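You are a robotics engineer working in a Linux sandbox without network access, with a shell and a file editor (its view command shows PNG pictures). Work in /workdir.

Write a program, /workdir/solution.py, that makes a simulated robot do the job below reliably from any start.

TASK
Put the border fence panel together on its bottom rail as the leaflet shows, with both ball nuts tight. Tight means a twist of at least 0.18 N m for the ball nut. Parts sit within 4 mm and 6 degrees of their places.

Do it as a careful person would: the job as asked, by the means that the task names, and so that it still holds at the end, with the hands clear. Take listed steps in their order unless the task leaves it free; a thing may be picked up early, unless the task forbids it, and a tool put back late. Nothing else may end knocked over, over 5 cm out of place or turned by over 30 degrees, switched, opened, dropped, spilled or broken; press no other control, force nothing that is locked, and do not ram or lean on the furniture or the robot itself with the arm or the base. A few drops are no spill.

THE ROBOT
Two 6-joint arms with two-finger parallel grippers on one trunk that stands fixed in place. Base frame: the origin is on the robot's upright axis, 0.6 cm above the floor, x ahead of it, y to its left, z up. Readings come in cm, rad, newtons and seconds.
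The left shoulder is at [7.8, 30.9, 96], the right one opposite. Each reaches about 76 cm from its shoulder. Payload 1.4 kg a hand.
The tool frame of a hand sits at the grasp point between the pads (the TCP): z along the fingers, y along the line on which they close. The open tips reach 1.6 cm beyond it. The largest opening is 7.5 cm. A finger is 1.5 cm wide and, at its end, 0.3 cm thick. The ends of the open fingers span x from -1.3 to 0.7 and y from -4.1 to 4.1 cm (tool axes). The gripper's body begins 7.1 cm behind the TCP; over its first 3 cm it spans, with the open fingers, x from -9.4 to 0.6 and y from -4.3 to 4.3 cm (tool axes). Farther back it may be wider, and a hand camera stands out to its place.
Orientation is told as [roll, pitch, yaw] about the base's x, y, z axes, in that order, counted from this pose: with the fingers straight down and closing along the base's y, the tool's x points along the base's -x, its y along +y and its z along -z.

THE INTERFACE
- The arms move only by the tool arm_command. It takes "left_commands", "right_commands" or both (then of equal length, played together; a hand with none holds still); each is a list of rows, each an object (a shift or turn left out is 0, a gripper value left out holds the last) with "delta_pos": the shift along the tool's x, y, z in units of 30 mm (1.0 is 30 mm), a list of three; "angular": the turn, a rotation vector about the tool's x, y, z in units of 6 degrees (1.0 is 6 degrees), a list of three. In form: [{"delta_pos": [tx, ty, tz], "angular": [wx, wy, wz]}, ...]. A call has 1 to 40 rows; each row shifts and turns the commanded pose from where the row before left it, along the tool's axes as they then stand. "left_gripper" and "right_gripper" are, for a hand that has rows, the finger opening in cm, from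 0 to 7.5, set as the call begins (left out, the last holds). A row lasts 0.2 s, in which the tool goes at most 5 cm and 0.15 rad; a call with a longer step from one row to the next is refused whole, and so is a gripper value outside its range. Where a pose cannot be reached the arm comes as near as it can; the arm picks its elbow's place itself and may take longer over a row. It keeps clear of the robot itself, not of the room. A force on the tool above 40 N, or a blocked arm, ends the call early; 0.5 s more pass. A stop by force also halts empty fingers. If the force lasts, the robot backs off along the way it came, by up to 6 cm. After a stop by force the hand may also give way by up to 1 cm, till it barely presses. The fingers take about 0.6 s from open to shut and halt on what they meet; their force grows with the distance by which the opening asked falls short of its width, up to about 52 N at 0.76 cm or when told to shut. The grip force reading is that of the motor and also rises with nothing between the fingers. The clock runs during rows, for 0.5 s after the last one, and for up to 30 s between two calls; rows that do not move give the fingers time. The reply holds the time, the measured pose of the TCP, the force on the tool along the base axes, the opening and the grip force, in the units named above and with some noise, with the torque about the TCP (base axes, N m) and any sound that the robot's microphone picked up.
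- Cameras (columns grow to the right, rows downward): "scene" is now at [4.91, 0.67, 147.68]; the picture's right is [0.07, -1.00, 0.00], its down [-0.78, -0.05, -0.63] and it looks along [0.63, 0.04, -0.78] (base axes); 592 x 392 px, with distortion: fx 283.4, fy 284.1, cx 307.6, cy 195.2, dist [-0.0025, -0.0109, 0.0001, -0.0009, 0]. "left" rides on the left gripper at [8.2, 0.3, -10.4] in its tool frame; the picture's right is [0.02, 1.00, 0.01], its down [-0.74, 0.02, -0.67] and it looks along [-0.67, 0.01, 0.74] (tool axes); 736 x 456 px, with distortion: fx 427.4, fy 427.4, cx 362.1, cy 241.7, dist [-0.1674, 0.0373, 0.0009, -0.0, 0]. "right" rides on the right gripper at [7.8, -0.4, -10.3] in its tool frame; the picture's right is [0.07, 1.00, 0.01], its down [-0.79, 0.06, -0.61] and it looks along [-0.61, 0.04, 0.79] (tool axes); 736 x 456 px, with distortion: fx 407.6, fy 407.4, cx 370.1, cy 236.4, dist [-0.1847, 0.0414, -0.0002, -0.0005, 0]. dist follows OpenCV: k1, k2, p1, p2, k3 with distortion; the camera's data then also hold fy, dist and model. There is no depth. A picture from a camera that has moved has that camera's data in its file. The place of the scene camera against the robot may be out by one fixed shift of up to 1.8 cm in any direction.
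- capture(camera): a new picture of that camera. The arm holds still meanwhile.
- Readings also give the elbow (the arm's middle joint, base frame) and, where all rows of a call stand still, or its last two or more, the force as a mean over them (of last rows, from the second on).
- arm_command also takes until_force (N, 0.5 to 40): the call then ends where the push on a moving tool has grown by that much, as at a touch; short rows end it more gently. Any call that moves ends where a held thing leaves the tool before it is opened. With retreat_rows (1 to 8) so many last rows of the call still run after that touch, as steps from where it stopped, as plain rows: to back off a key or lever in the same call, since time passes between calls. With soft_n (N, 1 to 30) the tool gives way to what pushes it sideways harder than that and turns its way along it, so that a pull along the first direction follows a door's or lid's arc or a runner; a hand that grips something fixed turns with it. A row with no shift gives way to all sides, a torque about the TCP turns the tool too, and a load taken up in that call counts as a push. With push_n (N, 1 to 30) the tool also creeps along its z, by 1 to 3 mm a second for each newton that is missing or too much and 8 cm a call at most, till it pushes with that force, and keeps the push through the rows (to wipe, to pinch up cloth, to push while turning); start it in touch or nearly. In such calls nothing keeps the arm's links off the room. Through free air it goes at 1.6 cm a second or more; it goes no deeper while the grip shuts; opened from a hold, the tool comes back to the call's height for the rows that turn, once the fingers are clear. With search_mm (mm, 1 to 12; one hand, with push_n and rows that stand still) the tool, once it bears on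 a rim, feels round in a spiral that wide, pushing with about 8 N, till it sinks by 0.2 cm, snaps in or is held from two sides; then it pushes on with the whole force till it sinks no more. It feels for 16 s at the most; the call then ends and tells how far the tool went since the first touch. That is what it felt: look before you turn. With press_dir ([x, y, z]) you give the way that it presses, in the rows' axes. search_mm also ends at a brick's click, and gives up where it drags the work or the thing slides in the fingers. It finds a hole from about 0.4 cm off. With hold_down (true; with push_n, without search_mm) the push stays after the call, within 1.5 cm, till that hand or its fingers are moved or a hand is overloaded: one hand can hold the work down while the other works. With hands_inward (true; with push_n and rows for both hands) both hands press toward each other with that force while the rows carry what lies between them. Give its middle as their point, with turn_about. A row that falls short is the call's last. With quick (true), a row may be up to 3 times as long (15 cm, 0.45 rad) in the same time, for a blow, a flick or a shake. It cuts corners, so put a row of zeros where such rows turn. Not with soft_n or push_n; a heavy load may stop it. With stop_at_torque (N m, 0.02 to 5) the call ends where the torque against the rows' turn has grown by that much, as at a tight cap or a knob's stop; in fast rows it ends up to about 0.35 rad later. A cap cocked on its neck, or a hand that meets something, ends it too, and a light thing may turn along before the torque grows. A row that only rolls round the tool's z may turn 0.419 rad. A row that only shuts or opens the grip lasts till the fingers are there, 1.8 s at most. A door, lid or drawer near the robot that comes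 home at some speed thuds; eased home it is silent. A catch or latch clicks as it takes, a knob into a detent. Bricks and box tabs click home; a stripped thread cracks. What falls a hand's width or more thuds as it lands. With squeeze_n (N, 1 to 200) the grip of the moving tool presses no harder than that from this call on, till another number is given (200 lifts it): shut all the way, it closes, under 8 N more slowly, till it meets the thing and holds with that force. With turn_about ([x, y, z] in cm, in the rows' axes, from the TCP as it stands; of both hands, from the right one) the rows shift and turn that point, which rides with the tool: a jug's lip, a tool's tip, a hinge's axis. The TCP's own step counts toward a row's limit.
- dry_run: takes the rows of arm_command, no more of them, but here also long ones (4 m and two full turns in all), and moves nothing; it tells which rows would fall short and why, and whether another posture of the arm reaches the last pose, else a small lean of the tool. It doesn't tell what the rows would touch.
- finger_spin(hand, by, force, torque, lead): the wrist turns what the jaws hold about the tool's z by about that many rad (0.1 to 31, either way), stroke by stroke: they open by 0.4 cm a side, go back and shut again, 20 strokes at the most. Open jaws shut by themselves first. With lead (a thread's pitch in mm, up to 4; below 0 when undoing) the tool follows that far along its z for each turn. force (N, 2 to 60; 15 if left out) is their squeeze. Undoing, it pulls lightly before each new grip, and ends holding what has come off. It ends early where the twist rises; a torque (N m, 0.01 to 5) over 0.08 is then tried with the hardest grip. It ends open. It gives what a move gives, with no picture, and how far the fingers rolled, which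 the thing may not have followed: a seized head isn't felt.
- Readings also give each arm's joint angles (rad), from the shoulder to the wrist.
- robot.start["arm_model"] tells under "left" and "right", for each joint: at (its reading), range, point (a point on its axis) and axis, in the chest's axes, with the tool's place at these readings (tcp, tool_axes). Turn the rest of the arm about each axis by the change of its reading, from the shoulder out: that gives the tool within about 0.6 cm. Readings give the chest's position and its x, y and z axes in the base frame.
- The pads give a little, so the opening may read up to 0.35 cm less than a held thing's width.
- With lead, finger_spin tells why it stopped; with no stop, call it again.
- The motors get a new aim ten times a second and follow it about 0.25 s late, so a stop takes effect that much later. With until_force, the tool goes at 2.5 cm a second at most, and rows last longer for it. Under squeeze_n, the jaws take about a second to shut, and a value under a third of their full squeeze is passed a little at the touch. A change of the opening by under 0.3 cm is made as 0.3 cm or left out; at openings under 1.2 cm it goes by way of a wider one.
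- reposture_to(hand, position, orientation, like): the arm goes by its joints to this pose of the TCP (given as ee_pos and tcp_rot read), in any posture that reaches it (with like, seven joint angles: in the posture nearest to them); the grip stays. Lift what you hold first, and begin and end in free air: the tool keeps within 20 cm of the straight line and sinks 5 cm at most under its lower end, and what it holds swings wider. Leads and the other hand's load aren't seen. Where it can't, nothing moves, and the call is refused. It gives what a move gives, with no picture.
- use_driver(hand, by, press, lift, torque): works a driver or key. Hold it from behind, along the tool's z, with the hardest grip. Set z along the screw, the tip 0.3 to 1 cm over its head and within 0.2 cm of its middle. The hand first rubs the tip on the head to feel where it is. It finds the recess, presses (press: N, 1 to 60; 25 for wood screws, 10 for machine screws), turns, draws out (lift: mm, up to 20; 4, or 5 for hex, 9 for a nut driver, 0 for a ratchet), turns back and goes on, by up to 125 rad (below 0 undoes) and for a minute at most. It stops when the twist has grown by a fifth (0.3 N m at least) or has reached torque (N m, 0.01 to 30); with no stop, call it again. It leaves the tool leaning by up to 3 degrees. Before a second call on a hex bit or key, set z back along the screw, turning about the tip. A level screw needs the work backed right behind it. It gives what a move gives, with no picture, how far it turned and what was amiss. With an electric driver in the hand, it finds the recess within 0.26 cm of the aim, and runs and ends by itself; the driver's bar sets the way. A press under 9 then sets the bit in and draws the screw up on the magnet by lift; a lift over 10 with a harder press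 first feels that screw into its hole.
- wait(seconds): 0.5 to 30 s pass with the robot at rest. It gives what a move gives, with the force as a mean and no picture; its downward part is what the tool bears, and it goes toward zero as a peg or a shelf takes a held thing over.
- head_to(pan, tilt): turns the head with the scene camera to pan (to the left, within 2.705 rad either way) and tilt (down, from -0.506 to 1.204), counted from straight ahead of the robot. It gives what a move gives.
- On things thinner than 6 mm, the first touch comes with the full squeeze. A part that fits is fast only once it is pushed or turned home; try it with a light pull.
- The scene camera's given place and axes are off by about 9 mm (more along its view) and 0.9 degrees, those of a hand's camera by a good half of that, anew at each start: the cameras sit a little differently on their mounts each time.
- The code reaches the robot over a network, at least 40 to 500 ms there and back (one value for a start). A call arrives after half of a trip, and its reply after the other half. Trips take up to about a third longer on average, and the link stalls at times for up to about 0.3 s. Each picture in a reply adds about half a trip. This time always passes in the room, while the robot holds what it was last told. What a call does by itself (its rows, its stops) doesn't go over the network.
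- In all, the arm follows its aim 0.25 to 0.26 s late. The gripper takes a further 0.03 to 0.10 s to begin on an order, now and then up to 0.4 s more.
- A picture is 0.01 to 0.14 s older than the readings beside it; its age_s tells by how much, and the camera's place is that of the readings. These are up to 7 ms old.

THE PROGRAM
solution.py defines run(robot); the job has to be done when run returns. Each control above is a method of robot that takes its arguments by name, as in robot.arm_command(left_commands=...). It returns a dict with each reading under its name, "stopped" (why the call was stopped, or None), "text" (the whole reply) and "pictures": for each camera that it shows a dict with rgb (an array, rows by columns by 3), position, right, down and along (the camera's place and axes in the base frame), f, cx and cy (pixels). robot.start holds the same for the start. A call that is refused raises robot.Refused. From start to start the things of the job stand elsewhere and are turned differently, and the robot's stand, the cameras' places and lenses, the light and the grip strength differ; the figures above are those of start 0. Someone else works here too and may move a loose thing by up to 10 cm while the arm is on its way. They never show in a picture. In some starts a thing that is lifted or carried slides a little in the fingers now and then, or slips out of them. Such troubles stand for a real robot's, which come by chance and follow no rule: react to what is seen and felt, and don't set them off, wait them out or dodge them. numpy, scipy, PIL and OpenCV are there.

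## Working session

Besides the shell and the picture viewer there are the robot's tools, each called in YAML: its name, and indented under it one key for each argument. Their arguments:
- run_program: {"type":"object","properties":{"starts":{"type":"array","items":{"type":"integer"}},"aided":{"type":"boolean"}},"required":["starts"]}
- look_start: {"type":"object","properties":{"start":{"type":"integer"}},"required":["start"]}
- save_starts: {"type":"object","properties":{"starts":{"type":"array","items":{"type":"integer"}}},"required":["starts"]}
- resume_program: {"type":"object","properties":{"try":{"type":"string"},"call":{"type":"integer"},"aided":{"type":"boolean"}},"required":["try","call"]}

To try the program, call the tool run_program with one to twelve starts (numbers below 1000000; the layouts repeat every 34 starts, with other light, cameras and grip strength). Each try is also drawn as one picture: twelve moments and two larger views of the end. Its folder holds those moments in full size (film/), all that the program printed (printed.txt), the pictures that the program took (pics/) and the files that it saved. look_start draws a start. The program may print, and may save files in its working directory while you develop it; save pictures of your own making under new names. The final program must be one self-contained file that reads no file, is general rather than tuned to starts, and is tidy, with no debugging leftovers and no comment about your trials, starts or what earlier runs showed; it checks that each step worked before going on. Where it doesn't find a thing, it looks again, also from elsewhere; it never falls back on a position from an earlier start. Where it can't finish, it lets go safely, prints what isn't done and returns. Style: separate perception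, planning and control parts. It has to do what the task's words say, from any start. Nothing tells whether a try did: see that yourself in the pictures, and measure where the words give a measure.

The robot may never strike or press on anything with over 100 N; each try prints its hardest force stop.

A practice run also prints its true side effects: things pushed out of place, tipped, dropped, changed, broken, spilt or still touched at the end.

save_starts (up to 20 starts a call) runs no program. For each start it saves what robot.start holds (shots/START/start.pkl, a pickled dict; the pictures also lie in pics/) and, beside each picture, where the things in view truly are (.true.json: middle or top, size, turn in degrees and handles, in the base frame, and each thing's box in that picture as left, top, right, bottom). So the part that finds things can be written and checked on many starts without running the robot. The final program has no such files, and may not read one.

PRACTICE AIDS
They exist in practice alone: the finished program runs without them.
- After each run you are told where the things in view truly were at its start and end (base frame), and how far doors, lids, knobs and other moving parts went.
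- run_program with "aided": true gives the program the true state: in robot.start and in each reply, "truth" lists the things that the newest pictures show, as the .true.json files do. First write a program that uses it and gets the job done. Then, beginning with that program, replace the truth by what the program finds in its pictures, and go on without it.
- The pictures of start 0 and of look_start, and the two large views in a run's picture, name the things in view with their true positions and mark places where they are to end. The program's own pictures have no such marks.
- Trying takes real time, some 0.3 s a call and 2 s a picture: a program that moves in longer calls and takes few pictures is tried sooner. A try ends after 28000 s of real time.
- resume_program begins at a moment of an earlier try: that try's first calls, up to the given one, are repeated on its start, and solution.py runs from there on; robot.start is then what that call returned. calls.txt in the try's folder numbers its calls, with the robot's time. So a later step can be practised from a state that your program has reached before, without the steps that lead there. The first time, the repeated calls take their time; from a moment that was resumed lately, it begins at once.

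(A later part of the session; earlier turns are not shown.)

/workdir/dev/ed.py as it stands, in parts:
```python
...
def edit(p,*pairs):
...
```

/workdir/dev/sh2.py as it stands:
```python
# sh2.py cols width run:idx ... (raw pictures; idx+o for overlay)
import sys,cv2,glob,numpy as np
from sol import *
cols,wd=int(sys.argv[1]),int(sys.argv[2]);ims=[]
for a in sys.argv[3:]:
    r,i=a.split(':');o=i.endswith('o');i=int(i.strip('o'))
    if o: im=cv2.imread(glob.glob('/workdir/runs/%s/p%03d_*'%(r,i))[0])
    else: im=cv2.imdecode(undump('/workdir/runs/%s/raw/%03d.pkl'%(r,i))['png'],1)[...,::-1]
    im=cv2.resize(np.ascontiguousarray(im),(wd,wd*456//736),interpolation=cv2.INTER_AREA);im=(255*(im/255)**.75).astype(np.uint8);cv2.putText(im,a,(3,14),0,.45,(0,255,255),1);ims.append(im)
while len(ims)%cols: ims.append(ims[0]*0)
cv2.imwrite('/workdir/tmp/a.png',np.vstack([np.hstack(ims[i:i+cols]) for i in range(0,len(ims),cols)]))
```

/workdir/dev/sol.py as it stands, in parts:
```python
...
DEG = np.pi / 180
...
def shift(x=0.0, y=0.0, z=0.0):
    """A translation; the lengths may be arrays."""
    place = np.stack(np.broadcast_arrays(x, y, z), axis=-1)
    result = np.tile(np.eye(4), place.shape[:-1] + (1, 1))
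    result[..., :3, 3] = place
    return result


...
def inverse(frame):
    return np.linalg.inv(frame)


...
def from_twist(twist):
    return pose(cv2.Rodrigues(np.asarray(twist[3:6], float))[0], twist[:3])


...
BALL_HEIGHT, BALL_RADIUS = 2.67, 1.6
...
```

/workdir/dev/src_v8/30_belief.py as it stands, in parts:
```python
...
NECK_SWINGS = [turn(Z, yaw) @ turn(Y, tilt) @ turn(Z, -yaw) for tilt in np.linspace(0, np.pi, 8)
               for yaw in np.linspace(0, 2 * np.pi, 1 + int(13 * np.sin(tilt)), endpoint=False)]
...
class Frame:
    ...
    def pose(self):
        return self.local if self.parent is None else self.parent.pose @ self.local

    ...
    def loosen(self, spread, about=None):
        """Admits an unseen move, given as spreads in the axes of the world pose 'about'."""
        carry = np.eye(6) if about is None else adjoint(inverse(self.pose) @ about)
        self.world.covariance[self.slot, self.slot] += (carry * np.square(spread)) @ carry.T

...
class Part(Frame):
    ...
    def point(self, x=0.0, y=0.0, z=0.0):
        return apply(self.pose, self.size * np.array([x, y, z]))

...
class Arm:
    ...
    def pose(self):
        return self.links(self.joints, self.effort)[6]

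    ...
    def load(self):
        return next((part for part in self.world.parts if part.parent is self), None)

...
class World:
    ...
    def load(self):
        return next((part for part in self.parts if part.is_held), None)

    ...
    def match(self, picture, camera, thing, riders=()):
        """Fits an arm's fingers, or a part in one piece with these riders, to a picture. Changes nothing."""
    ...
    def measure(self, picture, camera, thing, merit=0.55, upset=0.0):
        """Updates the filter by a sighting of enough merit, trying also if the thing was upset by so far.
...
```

```bash
cd /workdir/dev; sed -n 64,145p src/30_belief.py; sed -n 386,597p src/30_belief.py; cat k3.py; cat m3.py; cat hooks.py | head -120
```

```text
class Part(Frame):
    """A thing on the bench. It has a seat once it is fitted.

    A loose part is only a suspect till a hand has seen it, and is sure once seen from a second side.
    The haunts of a held part are the poses that it came from and is bound for.
    """
    is_tight, clamped_at = False, 0.0

    def __init__(self, world, kind, place, parent):
        super().__init__(world, inverse(parent.pose) @ place, np.zeros(6), parent)
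        self.kind, self.shape, self.seat, self.setbacks, self.haunts = kind, kind.shape, None, 0, []
        self.certainty, self.first_bearing = SURE if kind in FIXTURES else SUSPECT, None
        world.parts.append(self)

    def correct(self, change):
        """A nut's turn about its own axis cannot be seen, and is left as it is."""
        super().correct(np.r_[change[:5], 0] if self.kind is NUT else change)

    def note_sighting(self, camera):
        bearing = unit(camera.pose[:3, 3] - self.centre)
        if self.certainty == SUSPECT:
            self.certainty, self.first_bearing = SEEN, bearing
        elif self.certainty == SEEN and self.world.missing(self.kind) and bearing @ self.first_bearing < NEW_SIDE:
            self.certainty = SURE
            self.world.has_seen_pickets |= not self.world.missing(PLAIN, TWISTED)

    @property
    def size(self):
        return self.world.size_of(self.kind)

    @property
    def centre(self):
        return self.point(*self.shape.centre)

    @property
    def is_held(self):
        return isinstance(self.parent, Arm)

    @property
    def is_loose(self):
        return self.kind in LOOSE_KINDS and not (self.seat or self.is_held)

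    @property
    def is_locked(self):
        """Whether it is kept in its seat by a part fitted later, or by its own thread."""
        keepers = {SHOE: (PLAIN, TWISTED), TOP_RAIL: (NUT,), **dict.fromkeys(BARS, (TOP_RAIL,))}.get(self.kind, ())
        seats = [other.seat for other in self.world.of_kind(*keepers) if other.seat and self.seat]
        return self.is_tight or any(self.kind is not SHOE or seat.x == self.seat.x for seat in seats)

    def upset(self, far):
        """Admits that it may have slid in the fingers, or been pushed along the bench, by about so far.
        A small part may also turn in the fingers, or lean on the edge of a board."""
        is_small = self.kind in SMALL_KINDS
        if self.is_held:
            self.loosen(far * np.array([0.6, 0.03, 0.6, 0.03, 0.2, 0.03]), self.parent.pose)
            self.loosen([0, 0, 0, 0, 0, 0.25 * far * is_small])
        else:
            tipping = 0.25 * far * (is_small and self.is_loose and abs(self.world.inside_boards(self.centre)) < 2.5)
            turning = min(2 * far / self.shape.extent[0], 0.3 if self.kind in FIXTURES else 0.5)
            self.loosen([far, far, 0.01 + tipping, 0.001 + tipping, 0.001 + tipping, turning], shift(*self.centre))

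    def come_to_rest(self, place):
        """It has sunk to the height and the lean of this pose, and tipped on from there, about where it was."""
        middle = shift(*self.centre)
        offset = to_twist(inverse(middle) @ self.pose @ inverse(place) @ middle)
        resting = self.kind.settled(middle @ from_twist(offset * (1, 1, 0, 0, 0, 1)) @ inverse(middle) @ place, self.size)
        self.local = inverse(self.parent.pose) @ resting
        self.upset(0.3 * abs(offset[Z]) + abs(lean(resting) - lean(place)))

    def point(self, x=0.0, y=0.0, z=0.0):
        return apply(self.pose, self.size * np.array([x, y, z]))

    def shape_with(self, riders):
        if not riders:
            return self.shape
        whole = Shape(self.shape.is_motley)
        for part in (self, *riders):
            place = inverse(self.pose) @ part.pose
            whole.add(part.shape, pose(place[:3, :3], place[:3, 3] / self.size))
        return whole.finish()


    def is_on_panel(self, point):
        along, across, height = apply(inverse(self.rail.pose), point) / self.size
        return abs(along) < 17 and abs(across) < 3 and height > RAIL_TOP

    def absorb(self, rows, information, pull):
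        """Kalman update by evidence, in information form, on rows @ error."""
        cross = self.covariance @ rows.T
        gain = cross @ np.linalg.inv(np.eye(len(rows)) + information @ rows @ cross)
        self.covariance -= gain @ information @ cross.T
        self.covariance = (self.covariance + self.covariance.T) / 2
        change = gain @ pull
        for member in self.members:
            member.correct(change[member.slot])

    def constrain(self, rows, misses, spreads):
        weights = np.diag(1 / np.square(spreads))
        self.absorb(np.atleast_2d(rows), weights, weights @ misses)

    @staticmethod
    def relative_rows(frame, reference):
        """The twist of a frame against a reference frame, for each unknown of the filter."""
        return frame.sensitivity() - adjoint(inverse(frame.pose) @ reference.pose) @ reference.sensitivity()

    def doubt(self, frame, reference, point):
        """Covariance, in world axes, of a point riding on a frame, against a reference frame."""
        rows = (adjoint(shift(*-point) @ frame.pose) @ self.relative_rows(frame, reference))[:3]
        return rows @ self.covariance @ rows.T

    def seize(self, arm, part):
        """The fingers have shut on a part, which now rides on the tool."""
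        part.haunts, part.seat = [part.pose], None
        part.ride_on(arm)
        self.clamp(arm, part)

    def clamp(self, arm, part):
        """A held part is midway between the fingers and, unless their gap shows that they hold it over its corners,
        square to them."""
        part.clamped_at = arm.opening
        part.loosen([0.05, 0.3, 0.05, 0.04, 0.015, 0.04], arm.pose)
        along, _, height = apply(inverse(part.local), (0, 0, 0.8))
        middle = (along * (part.kind is TOP_RAIL), 0, BALL_HEIGHT * self.size if part.kind is NUT else height)
        is_round = part.kind is NUT or (part.kind is FINIAL and height > 3)
        flat_axes = [] if is_round else [Z]
        if not is_round and (arm.opening < part.kind.width * self.size + 0.02 or part.kind is TOP_RAIL):
            flat_axes.append(np.abs(part.local[1, :2]).argmin())
            if part.kind is not TOP_RAIL:
                part.correct([0, 0, 0, 0, 0, wrap(np.arctan2(part.local[1, 1], part.local[1, 0]), QUARTER)])
        else:
            part.loosen([0, 0, 0, 0, 0, 0.12])
        middle, axes = apply(part.local, middle), part.local[:3, flat_axes].T
        rows = adjoint(shift(*-middle) @ part.local) @ self.relative_rows(part, arm)
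        self.constrain(np.r_[rows[[Y]], np.cross(axes, (0, 1, 0)) @ rows[3:]],
                       -np.r_[middle[Y], axes[:, Y]], [0.03] + [0.015] * len(axes))

    def lose(self, part):
        """The part is no longer where it was; it is to be looked for near there, and at its haunts on the panel."""
        self.clue = part.centre
        places = part.haunts if part.is_held else [part.pose]
        self.hunches += [(part.kind, place) for place in places if self.is_on_panel(apply(place, part.shape.centre))]
        self.forget(part)

    def screen(self, eye, owner, ignore=()):
        """What may block the view from the pose 'eye' of a camera on the arm 'owner'."""
        to_eye = inverse(eye)
        solids = [(to_eye @ part.pose, part.shape.slabs[int(part.kind is RACK):] * part.size, 0.06)
                  for part in self.parts if part not in ignore and part.kind is not BOARD]
        solids.append((to_eye, ROBOT_BODY.slabs[:1], 0.0))
        spheres = [np.zeros((0, 4))]
        for arm in self.arms.values():
            hand = inverse(arm.camera.local) if arm is owner else to_eye @ arm.pose
            if arm not in ignore:
                solids.append((hand, hand_shape(arm.opening).slabs, 0.1 if arm is owner else 0.3))
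            if arm is not owner:
                centres, radii = arm.spheres(arm.joints, arm.opening)
                spheres.append(np.c_[apply(to_eye, centres), radii + 0.3][radii > 0.78])
        return Screen(solids, np.vstack(spheres))

    def in_view(self, lens, eye, owner, points, ignore=()):
        seen = apply(inverse(eye), points)
        return lens.shows(seen) & ~self.screen(eye, owner, ignore).hides(seen)

    def has_close_view(self, arm, point, ignore=()):
        eye = arm.camera.pose
        return norm(point - eye[:3, 3]) < 33 and self.in_view(arm.lens, eye, arm, point[None], ignore)[0]

    def share_in_view(self, lens, eye, owner, part, ignore=()):
        """How much of a part a camera sees. A bar cannot be told without its top."""
        shape = part.shape
        points = apply(part.pose, np.r_[shape.core, [UP * (shape.extent[2] + 0.5)]] * part.size)
        shown = self.in_view(lens, eye, owner, points, [part, *ignore])
        return shown[:-1].mean() * (shown[-1] or part.kind not in BARS)

    def match(self, picture, camera, thing, riders=()):
        """Fits an arm's fingers, or a part in one piece with these riders, to a picture. Changes nothing."""
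        is_part = isinstance(thing, Part)
        rows = np.r_[self.relative_rows(thing, camera), np.zeros((1, len(self.covariance)))]
        rows[6, self.kit.slot] = is_part
        shape, size = (thing.shape_with(riders), thing.size) if is_part else (hand_shape(thing.opening), 1.0)
        seen = inverse(camera.pose) @ thing.pose
        floor = fit_floor(seen, shape)
        screen = self.screen(camera.pose, camera.parent, [thing, *riders] + self.suspects * (camera is not self.head))
        fit = OutlineFitter(picture, shape, seen, size, rows @ self.covariance @ rows.T + floor, screen).fit()
        if fit:
            fit.rows, fit.floor = rows, floor
        return fit

    def accept(self, fit):
        soften = np.linalg.inv(np.eye(7) + fit.information @ fit.floor)
        self.absorb(fit.rows, soften @ fit.information, soften @ fit.pull)

    def has_strayed(self, part, fit):
        """Whether a fit has settled on a neighbour of the part."""
        centre = apply(part.pose @ from_twist(fit.change), part.shape.centre * part.size)
        others = [other for other in self.parts if other is not part and other.certainty == SURE]
        return any(norm(other.centre - centre) < 1.6 for other in others)

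    def measure(self, picture, camera, thing, merit=0.55, upset=0.0):
        """Updates the filter by a sighting of enough merit, trying also if the thing was upset by so far.

        Gives the fit, or None if the thing is out of view. Once the bottom rail is seen, the camera's place is not doubted.
        """
        fit, kept = self.match(picture, camera, thing), self.covariance.copy()
        arms = set(self.arms.values()) & ({thing.parent} ^ {camera.parent}) if fit and upset else set()
        for share, gain in ((0.25, 0.06), (1, 0.12)) if fit and upset else ():
            is_kept_still = thing.parent in arms or thing.is_locked
            if fit.merit < (0.7 if is_kept_still or thing.kind in FIXTURES else 0.85):
                thing.upset(share * upset * (0.2 if is_kept_still else 1))
                for arm in arms:
                    arm.upset(share * upset * (arm is not camera.parent or not picture.shows_rail))
                moved = self.match(picture, camera, thing)
                is_better = moved and moved.shown > 0.6 * fit.shown and moved.merit > max(0.62, fit.merit + gain)
                if is_better and not self.has_strayed(thing, moved):
                    fit, kept = moved, self.covariance.copy()
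        self.covariance = kept
        if arms and thing.kind in BARS and thing.parent in arms and fit.merit < 0.66:
            fit = self.match_swung(picture, camera, thing, max(0.66, fit.merit + 0.12)) or fit
        if fit and thing in self.of_kind(NUT) and not thing.seat and (upset or thing.certainty < SURE):
            fit = self.match_neck(picture, camera, thing, fit, merit)
        if fit and fit.merit >= merit:
            self.accept(fit)
            picture.shows_rail |= thing is self.rail and fit.merit > 0.72 and fit.shown > 0.3
        return fit

    def match_swung(self, picture, camera, bar, merit):
        """Looks for a bar that has slid far in the fingers or swung about the pads, and leaves it where it fits so well."""
        usual, kept, best = bar.local, (bar.local, self.covariance.copy()), None
        spare = bar.shape.extent[2] * self.size - apply(inverse(usual), (0, 0, FINGERTIP))[Z]
        bar.upset(0.4)
        bar.loosen([0, 0, 0.5, 0, 0, 0])
        bar.parent.upset(0.25)
        for slide, swing in itertools.product(np.arange(-1.5, spare + 0.5, 1.5)[:5], np.arange(-3, 4) * 0.16):
            bar.local = shift(z=1) @ turn(Y, swing) @ shift(z=-1) @ usual @ shift(z=-slide)
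            fit, oddness = self.match(picture, camera, bar), 0.1 * abs(swing) + 0.005 * abs(slide)
            if fit and fit.shown > 0.3 and fit.merit - oddness > merit:
                merit, best, kept = fit.merit - oddness, fit, (bar.local, self.covariance)
        bar.local, self.covariance = kept
        return best

    def match_neck(self, picture, camera, nut, best, merit):
        """A nut's ball fits fairly well wherever its neck points. Leaves it where a fit is clearly better than this one."""
        ball, sight = shift(z=BALL_HEIGHT * self.size), pose(camera.pose[:3, :3], nut.point(z=BALL_HEIGHT))
        usual, covariance = kept = nut.local, self.covariance
        evidence, margin = best.evidence, (0.06 + 0.02 * nut.setbacks * nut.is_loose) * best.length
        for index, swing in enumerate(NECK_SWINGS):
            if index < 2 and best.merit > 0.9:
                break
            nut.local, self.covariance = usual @ ball @ swing @ inverse(ball), covariance.copy()
            nut.loosen([0.2, 0.2, 0.3 if nut.is_held else 0.8, 0.13, 0.13, 0.13], sight)
            fit, oddness = self.match(picture, camera, nut), margin * (1 if index else 0.5)
            if fit and fit.merit > merit and fit.evidence - oddness > evidence:
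                evidence, best, kept = fit.evidence - oddness * bool(index), fit, (nut.local, self.covariance)
        nut.local, self.covariance = kept
        return best

    def follow_panel(self, picture, camera):
        """Notes if the panel has been dragged along the bench, when its outline as a whole fits better a little aside.
        Tells whether it may be where it is now thought to be."""
        riders, kept = [part for part in self.parts if part.seat], self.covariance.copy()
        fit = any(part.kind in BARS for part in riders) and self.match(picture, camera, self.rail, riders)
        if not fit or fit.length < 400 or fit.merit > 0.42:
            return True
        self.rail.upset(1.0)
        moved = self.match(picture, camera, self.rail, riders)
        if moved and moved.length > 400 and moved.merit > 0.55 and norm(moved.change[:2]) + 14 * abs(moved.change[5]) > 0.4:
            log('PANEL moved %.2f %.2f' % (fit.merit, moved.merit), moved.change)
            moved.floor *= 100
            self.accept(moved)
            return True
        self.covariance = kept
        return False

    def slide_of(self, picture, camera, bar):
        """How far a bar's face runs on, with no edge across it, below where its foot is thought to be."""
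        eye, half = apply(inverse(bar.pose), camera.pose[:3, 3]), bar.kind.width / 2
        face, heights = bar.pose @ turn(Z, QUARTER * round(np.arctan2(eye[Y], eye[X]) / QUARTER)), np.arange(1, -4, -0.05)
        points = apply(face, shift(half, half * np.array([[-0.4], [0], [0.4]]), heights)[..., :3, 3] * bar.size)
        shown = self.in_view(picture, camera.pose, camera.parent, points.reshape(-1, 3), [bar]).reshape(3, -1).all(axis=0)
        pixels = picture.project(apply(inverse(camera.pose), points))
        light = np.log(picture.sample(pixels) + 15)
        span = int(np.clip(3.3 / norm(np.diff(pixels[1], axis=0)).mean(), 2, 16))
        is_end = (np.median(np.abs(light[:, span:] - light[:, :-span]).mean(axis=2), axis=0) > 0.08) | ~shown[span:]
        return 0.25 - heights[is_end.argmax() + span // 2]

    def tie(self, part, camera, fit):
        """Notes no more of a sighting than the part's heading, and that it lies on that line of sight."""
        eye, axes = camera.pose[:3, 3], part.pose[:3, :3]
        sight = apply(part.pose @ from_twist(fit.change), part.shape.centre * part.size) - eye
        spot = eye + sight * (part.centre - eye)[2] / sight[2]
        place = shift(*spot) @ turn(Z, axes[2] @ fit.change[3:6]) @ shift(*-part.centre) @ part.pose
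        part.local = inverse(part.parent.pose) @ place
        across = np.linalg.svd((sight @ axes)[None])[2][1:]
        self.constrain(across @ self.relative_rows(part, camera)[:3], [0, 0], [0.4, 0.4])
from sol import *
import sys
def load(run,n):
    H.labels={};r=undump('/workdir/runs/%s/raw/%03d.pkl'%(run,n));w=r['world'];return w,w.arms.get(r['cam']),Picture(dict(r['meta'],rgb=cv2.imdecode(r['png'],1))),r
# replay single pictures through Eyes: m3.py run kindword n..
from k3 import *
class D: 
    def rest(s,a): pass
def replay(run,n,w=None,want=None):
    w0,a,pic,r=load(run,n);w=w0;w.has_seen_pickets=True
    e=Eyes(None,w,D());e.capture=lambda name:pic;e.follow_fixtures=lambda s:False
    if a: seen=e.look(a,*(want(w) if want else []))
    else: seen=e.overview()
    return w,r,seen
if __name__=='__main__':
  for n in map(int,sys.argv[3:]):
    t=time.time();w,r,seen=replay(sys.argv[1],n,want=(lambda w:[p for p in w.parts if sys.argv[2][:-1] in p.kind.name and not p.seat and p.certainty]) if sys.argv[2][-1]=='!' else None);k=sys.argv[2].rstrip('!')
    print(n,r['cam'],'%.1fs'%(time.time()-t),[(p.centre.round(1).tolist(),int(lean(p.pose)/DEG),int(wrap(heading(p.pose),p.kind.period)/DEG),p.certainty,H.labels.get(p,(0,0))[1]) for p in w.parts if k in p.kind.name and not p.seat],[(t['centre'],t['tilt'],t['yaw']) for t in r['truth'] if k in t['name'] and t['tilt']>2])
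# dev hooks: logging, overlays, checkpoints. Exec'd inside the solution's namespace.
import pickle,time,os,copy
np.set_printoptions(precision=2,suppress=True,linewidth=200)
exec(open('/workdir/dev/draw.py').read());exec(open('/workdir/dev/lay.py').read())
class H: calls=0;t=0;n=0;truth=[];labels={};world=None;shot=None;verbose=False;t0=time.time();pic=None;cam=None;reply=None
def log(*a):
    if '/runs/' not in os.getcwd(): return print(*a)
    with open('log.txt','a') as f: print('[%d %.0f]'%(H.calls,H.t),*a,file=f)
ALLK={k.name:k for k in list(globals().values()) if isinstance(k,Kind)}
ALLS=[s for st in LEAFLET_STEPS for s in st]
class Pk(pickle.Pickler):
    def persistent_id(s,o):
        if isinstance(o,Kind): return o.name
        if isinstance(o,Spy): return '@robot'
        if isinstance(o,Seat): return ALLS.index(o)
        if isinstance(o,Picture): return ('@pic',o.meta)
class Upk(pickle.Unpickler):
    def persistent_load(s,i):
        if isinstance(i,int): return ALLS[i]
        if isinstance(i,tuple): m=dict(i[1]);m['rgb']=np.zeros(m['shape'],np.uint8);return Picture(m)
        return getattr(H,'robot',None) if i=='@robot' else ALLK[i]
def dump(o,f):
    with open(f,'wb') as h: Pk(h).dump(o)
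def migrate(w):
    if hasattr(w,'clutter'): w.cloth=np.array([(lo[0]+1.2,y,w.bench) for lo,hi in w.clutter for y in np.arange(lo[1]+.5,hi[1],2.5)]).reshape(-1,3);del w.clutter
    for a in w.arms.values():
        if len(a.errors)==5:
            at=a.slot.start+24;C=np.insert(np.insert(w.covariance,[at]*6,0,0),[at]*6,0,1);C[at:at+6,at:at+6]=np.eye(6)*.03**2;w.covariance=C;a.errors=np.insert(a.errors,4,0,0)
            for m in w.members:
                if m.slot.start>a.slot.start: m.slot=slice(m.slot.start+6,m.slot.stop+6)
            a.slot=slice(a.slot.start,a.slot.stop+6)
def undump(f):
    o=Upk(open(f,'rb')).load();w=o.get('world') if isinstance(o,dict) else getattr(o[0],'world',None) if isinstance(o,tuple) else None
    if w: migrate(w)
    return o
_pi=Picture.__init__
def _pinit(s,shot): _pi(s,shot);s.meta={k:v for k,v in shot.items() if k!='rgb'};s.meta['shape']=shot['rgb'].shape
Picture.__init__=_pinit
def flush_overlay():
    if H.pic is not None and H.world is not None:
        im=overlay(H.world,H.pic,H.cam,labels=H.labels,zoom=1 if H.pic.rgb.shape[1]>700 else 2)
        cv2.imwrite('p%03d_%d%s.jpg'%(H.n-1,H.calls,H.name[0]),im,[1,92])
        inn=''
        if H.name!='scene' and H.world.rail and getattr(H,'rel',None) is not None: inn='d%.2f/%.2f'%(norm((inverse(H.world.rail.pose)@H.world.arms[H.name].pose)[:3,3]-H.rel[0]),H.rel[1])
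        log('pic',H.n-1,H.name,inn,' '.join('%s%s:%s'%('' if v[0] else '!',k.kind.name.replace('picket ','').replace('bud ','').replace('ball ','').replace('end ','')[:2] if hasattr(k,'kind') else 'hand',v[1]) for k,v in H.labels.items() if k in H.world.members))
    H.pic=None;H.labels={}
class Spy:
    def __init__(s,r): s.r=r;s.start=r.start;s.Refused=r.Refused;H.robot=s;H.truth=r.start.get('truth') or []
    def __getattr__(s,name):
        def f(**kw):
            flush_overlay();H.calls+=1
            try: r=getattr(s.r,name)(**kw)
            except s.Refused as e: log('REFUSED',e);raise
            H.t=r.get('time',H.t);H.reply=r
            if r.get('truth'): H.truth=r['truth']
            if name=='capture':
                sh=r['pictures'][kw['camera']];H.name=kw['camera'];os.makedirs('raw',exist_ok=True);H.rel=None
                if H.name!='scene' and H.world and H.world.rail: a=H.world.arms[H.name];H.rel=(inverse(H.world.rail.pose)@a.pose)[:3,3],np.trace(H.world.doubt(a,H.world.rail,a.pose[:3,3]))**.5
                dump(dict(meta={k:v for k,v in sh.items() if k!='rgb'},png=cv2.imencode('.jpg',sh['rgb'],[1,97,cv2.IMWRITE_JPEG_SAMPLING_FACTOR,cv2.IMWRITE_JPEG_SAMPLING_FACTOR_444])[1],world=H.world,truth=H.truth,cam=kw['camera']),'raw/%03d.pkl'%H.n);H.n+=1
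            else:
                extra=[l for l in r['text'].split('head pan')[-1].split('\n')[1:] if l.strip() and not l.strip().startswith(('truth','stops so'))]
                extra+=[l for l in r['text'].split('\n') if 'out of reach' in l]
                if r.get('stopped') or extra: log('!!',name,r.get('stopped'),' | '.join(extra)[:400])
            return r
        return f
_m=World.match
def _match(s,picture,camera,thing,*a,**k):
    f=_m(s,picture,camera,thing,*a,**k);H.pic,H.cam,H.world=picture,camera,s
    if f: H.labels[thing]=(False,'%.2f/%.0f'%(f.support,f.surprise));f.thing=thing
    return f
World.match=_match
_a=World.accept
def _accept(s,f): _a(s,f);H.labels[f.thing]=(True,'%.2f/%.0f'%(f.support,f.surprise))
World.accept=_accept
_s=Driver.settle
def _settle(s,arm,tool,point,tol,*a,**k):
    c=H.calls;rid=apply(inverse(arm.pose),point);e0=apply(tool,rid)-point;r=_s(s,arm,tool,point,tol,*a,**k)
    log('   settle',H.calls-c,'%.2f'%r,e0,'->',apply(tool,rid)-apply(arm.pose,rid),'F',arm.force);return r
Driver.settle=_settle
_p=Driver.play
def _play(s,arm,*a,**k):
    r=_p(s,arm,*a,**k)
    with open('joints.txt','a') as f: print(H.calls,'%.1f'%H.t,arm.name,arm.load.kind.name.replace(' ','_') if arm.load else '-',arm.opening,*['%.4f'%x for x in np.r_[arm.joints,arm.command-arm.joints,s.trails[arm].ways,arm.force,arm.moment]],file=f)
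    return r
Driver.play=_play
def true_of(part):
    c=[t for t in H.truth if t['name']==part.kind.name]
    return min(c,key=lambda t:norm(np.array(t['centre'])-part.centre),default=None)
def rel_truth(part):
    t,r=true_of(part),true_of(part.world.rail)
    if not t or not r: return 'no truth'
    yaw=wrap(r['yaw']*DEG+QUARTER,np.pi)-QUARTER;R=shift(*r['centre'][:2],r['foot_top_z'][0])@turn(Z,yaw);k=r['size'][0]/32
    return 'true %s yaw %.0f tilt %s | believed %s yaw %.1f lean %.1f'%(apply(inverse(R),t['centre'])/k,wrap(t['yaw']*DEG-yaw,QUARTER)/DEG,t['tilt'],apply(inverse(part.world.rail.pose),part.centre)/part.world.size,wrap(heading(part.pose)-heading(part.world.rail.pose),QUARTER)/DEG,lean(part.pose)/DEG)
def checkpoint(obj,tag):
    flush_overlay();dump((obj,H.calls,H.n),'ck_%d.pkl'%H.calls);log('CHECKPOINT',tag,'real %.0fs'%(time.time()-H.t0))
def restore(f):
    obj,H.calls,H.n=undump(f)
    for p in obj.world.parts:
        if p.seat: p.seat=next(s for s in ALLS if s.kind is p.kind and s.x==p.seat.x)
    obj.may_skip=getattr(obj,"may_skip",False);obj.world.has_seen_pickets=True;return obj

def audit(w,tr):
    r=[t for t in tr if t['name']=='bottom rail'][0];yaw=wrap(r['yaw']*DEG+QUARTER,np.pi)-QUARTER
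    T=shift(*r['centre'][:2],r['foot_top_z'][0])@turn(Z,yaw)@inverse(w.rail.pose);out=[];used=set();worst=0
    for t in tr:
        p=min(w.of_kind(BOTTOM_RAIL,*LOOSE_KINDS),key=lambda p:norm(apply(T,p.centre)-t['centre']));dd=norm(apply(T,p.centre)-t['centre'])
        if dd>2: out.append('MISS %s %s'%(t['name'],np.round(t['centre'][:2])));continue
        used.add(p);worst=max(worst,dd);dy=wrap(heading(T@p.pose)-t['yaw']*DEG,p.kind.period)/DEG
        if p.kind.name!=t['name']: out.append('%s as %s'%(t['name'],p.kind.name+'?'*(2-p.certainty)))
        elif abs(lean(p.pose)/DEG-t['tilt'])>6 or abs(dy)>8 or p.certainty<2: out.append('%s%s lean %.0f/%s dyaw %.0f'%(t['name'],'?'*(2-p.certainty),lean(p.pose)/DEG,t['tilt'],dy))
    out+=['+%s%s%s %.0f'%(p.kind.name.split()[-1],'?'*(2-p.certainty),p.centre[:2].round(),lean(p.pose)/DEG) for p in w.parts if p not in used and p.kind not in FIXTURES]
    return 'k %.3f/%.3f worst %.1f; '%(w.size,r['size'][0]/32,worst)+'; '.join(out)
def start_no(): return int(os.getcwd().split('start')[-1].split('_')[0])
```

```bash
cd /workdir/dev; grep -n "NECK_SWINGS" -A2 src/30_belief.py | head -8; cat > q1.py <<'E'
# neck evidence for held nuts: q1.py run pics..
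from k3 import *
def table(w,pic,cam,nut):
    best=w.match(pic,cam,nut)
    if not best: return 'out of view'
    ball, sight = shift(z=BALL_HEIGHT * w.size), pose(cam.pose[:3, :3], nut.point(z=BALL_HEIGHT))
    usual,cov=nut.local,w.covariance;out=[]
    for i,sw in enumerate(NECK_SWINGS):
        nut.local, w.covariance = usual @ ball @ sw @ inverse(ball), cov.copy()
        nut.loosen([0.2, 0.2, 0.3, 0.13, 0.13, 0.13], sight)
        f=w.match(pic,cam,nut)
        if f:
            ax=(nut.local@from_twist(f.change))[:3,2];out.append((f.evidence,f.merit,f.length,np.arccos(np.clip(ax@usual[:3,2],-1,1))/DEG,i))
    nut.local,w.covariance=usual,cov
    out.sort(reverse=True)
    return 'base ev %.0f m %.2f L %.0f shown %.2f | '%(best.evidence,best.merit,best.length,best.shown)+' ; '.join('ev %.0f m %.2f L %.0f %.0fdeg #%d'%o for o in out[:3])
if __name__=='__main__':
  for n in map(int,sys.argv[2:]):
    w,a,pic,r=load(sys.argv[1],n)
    if not a or not w.load: continue
    w.measure(pic,a.camera,w.rail,.68)
    print(n,r['cam'],'own' if w.load.parent is a else 'other','tilt %.0f'%(np.arccos(-w.load.local[2,2])/DEG),table(w,pic,a.camera,w.load))
E
OMP_NUM_THREADS=1 python3 q1.py 052_start62 $(seq 184 194); grep -h -B0 -A1 "points another" ../runs/05[2]_*/log.txt ../runs/04[678]_*/log.txt | wc -l; for d in ../runs/052_* ../runs/04[678]_*; do grep -A1 "points another" $d/log.txt | grep -E "pic|another" | awk -v d=$(basename $d) '/another/{k=$6} /pic/{printf "%s:%s:%s ", d,$4,k}'; done
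```

```text
13:NECK_SWINGS = [turn(Z, yaw) @ turn(Y, tilt) @ turn(Z, -yaw) for tilt in np.linspace(0, np.pi, 8)
14-               for yaw in np.linspace(0, 2 * np.pi, 1 + int(13 * np.sin(tilt)), endpoint=False)]
15-
--
549:        for index, swing in enumerate(NECK_SWINGS):
550-            if index < 2 and best.merit > 0.9:
551-                break
184 right own tilt 54 base ev 124 m 0.94 L 284 shown 0.76 | ev 120 m 0.91 L 292 1deg #0 ; ev 80 m 0.78 L 288 17deg #1 ; ev 55 m 0.80 L 184 98deg #39
185 right own tilt 54 base ev 105 m 0.86 L 292 shown 0.77 | ev 106 m 0.86 L 296 0deg #0 ; ev 56 m 0.69 L 288 15deg #2 ; ev 55 m 0.69 L 284 17deg #1
186 left other tilt 54 base ev 39 m 0.85 L 110 shown 0.53 | ev 33 m 0.82 L 106 18deg #2 ; ev 33 m 0.81 L 107 6deg #0 ; ev 32 m 0.75 L 127 29deg #5
187 left other tilt 54 base ev 22 m 0.74 L 95 shown 0.46 | ev 23 m 0.79 L 80 3deg #0 ; ev 20 m 0.77 L 74 22deg #2 ; ev 16 m 0.79 L 56 15deg #3
188 left other tilt 54 base ev 16 m 0.67 L 95 shown 0.46 | ev 30 m 0.84 L 89 3deg #0 ; ev 21 m 0.77 L 78 19deg #2 ; ev 20 m 0.75 L 79 4deg #1
189 right own tilt 57 base ev 106 m 0.83 L 320 shown 0.79 | ev 98 m 0.84 L 288 2deg #0 ; ev 92 m 0.80 L 308 2deg #1 ; ev 67 m 0.74 L 284 13deg #2
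190 left other tilt 55 base ev 37 m 0.84 L 109 shown 0.53 | ev 41 m 0.87 L 110 14deg #2 ; ev 40 m 0.86 L 110 4deg #0 ; ev 35 m 0.84 L 104 10deg #3
191 left other tilt 53 base ev 23 m 0.92 L 56 shown 0.38 | ev 27 m 0.91 L 66 29deg #6 ; ev 26 m 0.76 L 99 48deg #17 ; ev 25 m 0.90 L 63 16deg #1
192 right own tilt 86 base ev 21 m 0.57 L 296 shown 0.79 | ev 71 m 0.74 L 292 45deg #11 ; ev 56 m 0.70 L 280 41deg #10 ; ev 35 m 0.68 L 196 130deg #50
193 right own tilt 52 base ev 9 m 0.53 L 276 shown 0.75 | ev 48 m 0.68 L 268 9deg #0 ; ev 33 m 0.69 L 176 79deg #26 ; ev 33 m 0.67 L 200 101deg #38
194 right own tilt 34 base ev 30 m 0.61 L 284 shown 0.78 | ev 126 m 0.92 L 300 17deg #1 ; ev 109 m 0.89 L 280 17deg #2 ; ev 108 m 0.90 L 272 17deg #0
29
052_start57:146:nut 052_start62:166:nut 052_start62:167:nut 052_start62:191:nut 052_start62:192:nut 052_start62:193:nut 052_start62:201:nut 052_start62:202:nut 052_start63:132:nut 052_start63:133:nut 
```

```bash
cd /workdir/dev; export OMP_NUM_THREADS=1; python3 q1.py 052_start62 164 165 166 167 168 196 197 198 199 200 201 202 203; echo; python3 q1.py 052_start63 128 129 130 131 132 133 134; echo; python3 q1.py 052_start57 144 145 146 147
```

```text
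165 left own tilt 59 base ev 40 m 0.66 L 252 shown 0.73 | ev 80 m 0.88 L 208 77deg #28 ; ev 77 m 0.89 L 200 26deg #6 ; ev 76 m 0.88 L 200 51deg #16
166 left own tilt 60 base ev 60 m 0.74 L 248 shown 0.71 | ev 83 m 0.90 L 208 75deg #28 ; ev 82 m 0.89 L 212 52deg #16 ; ev 80 m 0.90 L 200 26deg #6
167 left own tilt 109 base ev 37 m 0.66 L 232 shown 0.60 | ev 72 m 0.86 L 200 74deg #27 ; ev 71 m 0.85 L 204 80deg #28 ; ev 71 m 0.84 L 208 102deg #41
168 left own tilt 31 base ev 83 m 0.89 L 212 shown 0.73 | ev 90 m 0.96 L 196 38deg #11 ; ev 86 m 0.92 L 208 24deg #3 ; ev 86 m 0.94 L 196 13deg #4
198 right own tilt 47 base ev 113 m 0.89 L 292 shown 0.78 | ev 109 m 0.86 L 300 4deg #1 ; ev 108 m 0.86 L 296 4deg #0 ; ev 85 m 0.79 L 288 4deg #5
199 right own tilt 48 base ev 124 m 0.91 L 304 shown 0.81 | ev 121 m 0.91 L 292 3deg #0 ; ev 85 m 0.79 L 296 27deg #2 ; ev 84 m 0.78 L 296 27deg #1
200 left other tilt 51 base ev 39 m 0.86 L 107 shown 0.51 | ev 42 m 0.87 L 113 2deg #0 ; ev 29 m 0.80 L 99 19deg #3 ; ev 21 m 0.72 L 97 99deg #38
201 left other tilt 51 base ev 28 m 0.75 L 111 shown 0.58 | ev 37 m 0.87 L 101 138deg #53 ; ev 34 m 0.66 L 218 71deg #28 ; ev 33 m 0.86 L 92 61deg #9
202 right own tilt 95 base ev -63 m 0.34 L 404 shown 0.86 | ev 118 m 0.91 L 292 64deg #15 ; ev 116 m 0.91 L 284 64deg #28 ; ev 53 m 0.66 L 340 49deg #16
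203 right own tilt 51 base ev 83 m 0.77 L 304 shown 0.81 | ev 101 m 0.83 L 308 4deg #0 ; ev 83 m 0.78 L 292 23deg #2 ; ev 69 m 0.73 L 296 24deg #1

129 right own tilt 83 base ev 170 m 0.99 L 348 shown 0.81 | ev 170 m 0.99 L 348 1deg #0 ; ev 114 m 0.92 L 272 2deg #4 ; ev 80 m 0.80 L 264 36deg #13
130 right own tilt 83 base ev 141 m 0.90 L 348 shown 0.83 | ev 143 m 0.91 L 352 0deg #0 ; ev 108 m 0.80 L 360 0deg #2 ; ev 90 m 0.75 L 360 1deg #1
131 right own tilt 83 base ev 58 m 0.82 L 184 shown 0.44 | ev 66 m 0.87 L 180 2deg #0 ; ev 47 m 0.75 L 188 75deg #25 ; ev 45 m 0.74 L 184 19deg #4
132 right own tilt 82 base ev 54 m 0.80 L 180 shown 0.41 | ev 58 m 0.82 L 180 3deg #0 ; ev 53 m 0.80 L 180 40deg #13 ; ev 53 m 0.81 L 168 27deg #4
133 right own tilt 44 base ev 51 m 0.70 L 256 shown 0.76 | ev 110 m 0.87 L 300 37deg #8 ; ev 93 m 0.82 L 296 37deg #7 ; ev 87 m 0.82 L 272 36deg #1
134 right own tilt 79 base ev 148 m 0.99 L 300 shown 0.81 | ev 144 m 0.92 L 344 0deg #1 ; ev 143 m 0.99 L 288 0deg #0 ; ev 94 m 0.84 L 276 5deg #4
```

```bash
cd /workdir/dev; python3 sh2.py 3 600 052_start62:164o 052_start62:165o 052_start62:166 052_start62:168 052_start62:201o 052_start63:132o
```

```text
(no output)
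```

View /workdir/tmp/a.png

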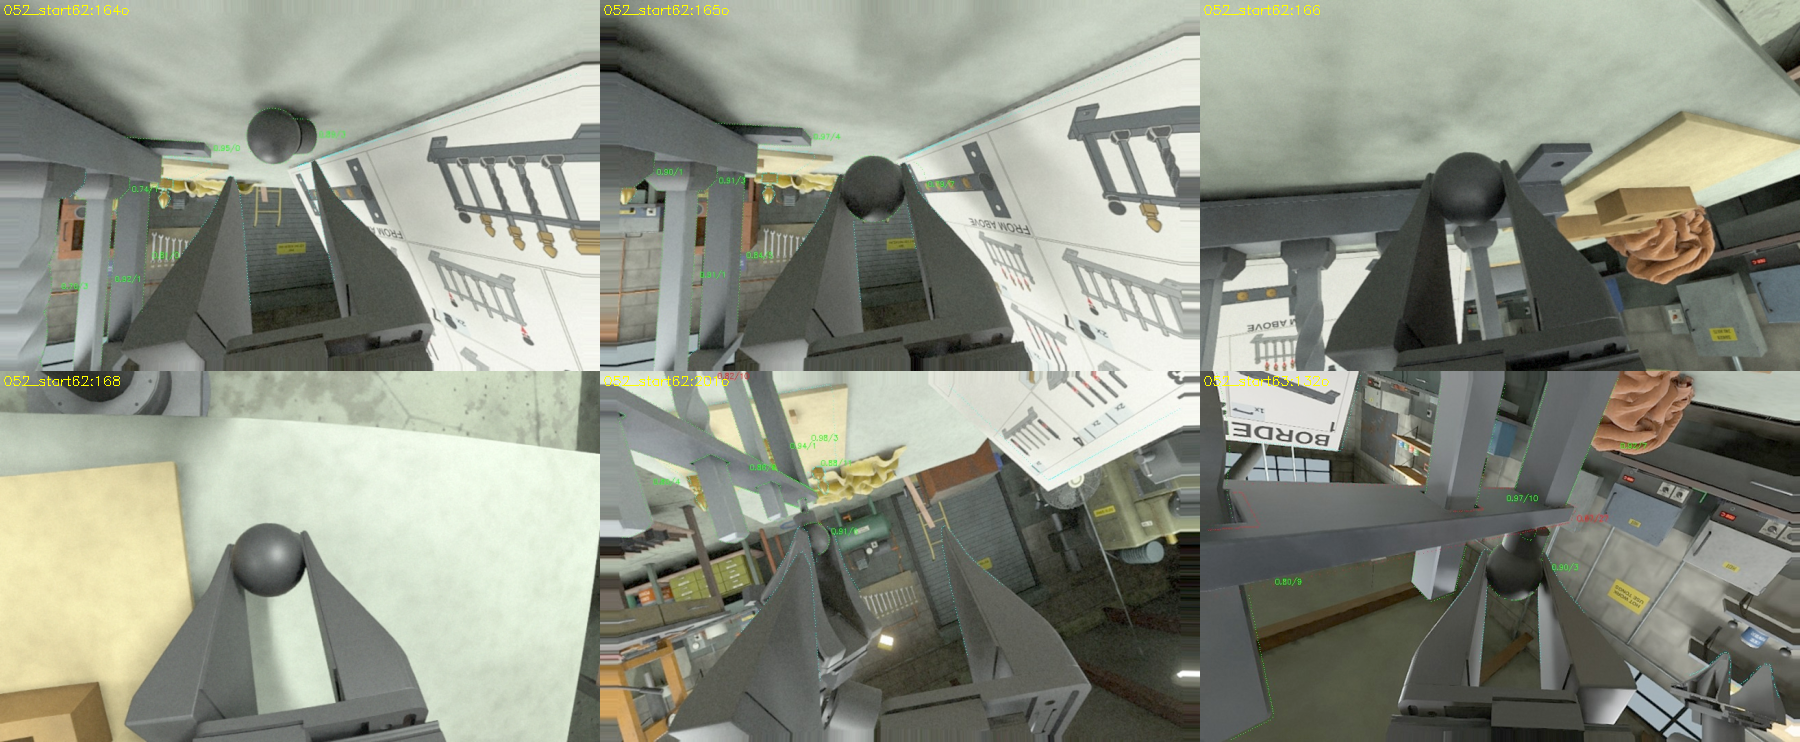

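```bash
cd /workdir/dev; sed -n 455,474p src/10_model.py; sed -n 360,368p src/52_moves.py; python3 - <<'E'
from ed import edit
edit('30','''        evidence, margin = best.evidence, (0.06 + 0.02 * nut.setbacks * nut.is_loose) * best.length
''','''        evidence, margin = best.evidence, 20 if nut.is_held else (0.06 + 0.02 * nut.setbacks) * best.length
''')
edit('80','''        self.setbacks, self.idle_steps, self.may_skip = 0, 0, False
''','''        self.idle_steps, self.may_skip = 0, False
''','''            self.setbacks += 1
''','')
E
grep -n "setbacks" src/*.py | cut -c1-200
```

```text
    spheres += [(-8.0, 0, -9.4, 1.8)] + [(-4.4, 0, z, 3.2) for z in (-11, -14.5, -18)]
    housing = camera[:3, 3] - 1.6 * camera[:3, 2]
    spheres += [(*point, 0.8) for point in np.linspace((-1, 0, -12.5), housing, 8)[:-1]]
    return np.array(spheres + [(*housing, 1.9)])


def guard_spheres(opening, camera):
    """Rows of x, y, z and radius, in tool axes, that the robot itself keeps off its body."""
    fingers = np.array([(-0.5, -0.6, -0.1, 2.5), (-0.8, 0.6, -5.2, 2.8), (-7.7, 0.8, -6.4, 2.7)]) + (0, opening / 2, 0, 0)
    half = np.r_[fingers, [(0, 3.9, -6.3, 1.6), (-8.4, 3.5, -6.1, 2.1), (-4.3, 1.0, -6.3, 4.6)]]
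    return np.r_[half, half * (1, -1, 1, 1), [(-4.2, 0, -16.6, 3.9), (*camera[:3, 3] - 1.6 * camera[:3, 2], 2.2)]]


# The plate on which the arms stand, and the mast of the head.
ROBOT_BODY = Shape().solid([(70, 18.2, 42.8), (86, 18.2, 42.8)], x=-2.5).solid([(86, 9.5, 12), (140, 9.5, 12)], x=-2.5).finish()

# Link number, then x, y, z and radius in that link's axes.
LINK_SPHERES = np.array(
    [(1, 0, 0, z, 4.2) for z in (7, 14, 21, 27)] + [(2, x, 0, 6, 3.8) for x in (2, 8, 13.5, 19, 24.5)]
    + [(3, 3.0, 0, 4.5, 4.0), (3, 7.4, 0, 5.2, 3.6), (3, 7.4, 0, 7.5, 3.6)])
            stopovers, cramped = self.stopovers(leaning)
            if not stopovers or moves and cheapest(moves).cost < 2:
                continue
            rests = [Station(kind.settled(each.pose @ turn(Z, -spin(each.pose)), size), each.rise) for each in stopovers]
            onward, dead_end = self.onward_grasps(rests[0].pose, targets), 15 * bool(targets) + 5 * leaning
            rough = cramped + self.rough_costs(self.grasps, stopovers) + np.minimum(self.rough_costs(onward, rests), dead_end)
            for rank, index in enumerate(np.argsort(rough)[:min(np.isfinite(rough).sum(), 40)]):
                move = self.best_move(self.grasps, [stopovers[index]])
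                if move:
src/30_belief.py:74:        self.kind, self.shape, self.seat, self.setbacks, self.haunts = kind, kind.shape, None, 0, []
src/30_belief.py:548:        evidence, margin = best.evidence, 20 if nut.is_held else (0.06 + 0.02 * nut.setbacks) * best.length
src/40_finder.py:391:                heir.setbacks = part.setbacks
src/52_moves.py:292:            costs = self.costs(arm, stations, holds).min(axis=0) + random.uniform(0, self.part.setbacks, len(holds.poses))
src/53_order.py:70:        if part.kind in (NUT, FINIAL) and part.setbacks < MOST_SETBACKS / 2:
src/53_order.py:87:    loose = [part for part in world.parts if part.is_loose and part.certainty == SURE and part.setbacks < MOST_SETBACKS]
src/65_eyes.py:61:                    part.setbacks += 1
src/80_job.py:125:                part.setbacks = min(part.setbacks, MOST_SETBACKS / 2)
src/80_job.py:132:        move.part.setbacks += 0.25 * (not move.target.seat)
src/80_job.py:144:        seats = [seat for seat in self.bound_for if is_ready(world, seat) and part.setbacks < MOST_SETBACKS]
src/80_job.py:155:            if self.part and self.part.setbacks < MOST_SETBACKS:
src/80_job.py:185:                self.part.setbacks += 1
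```

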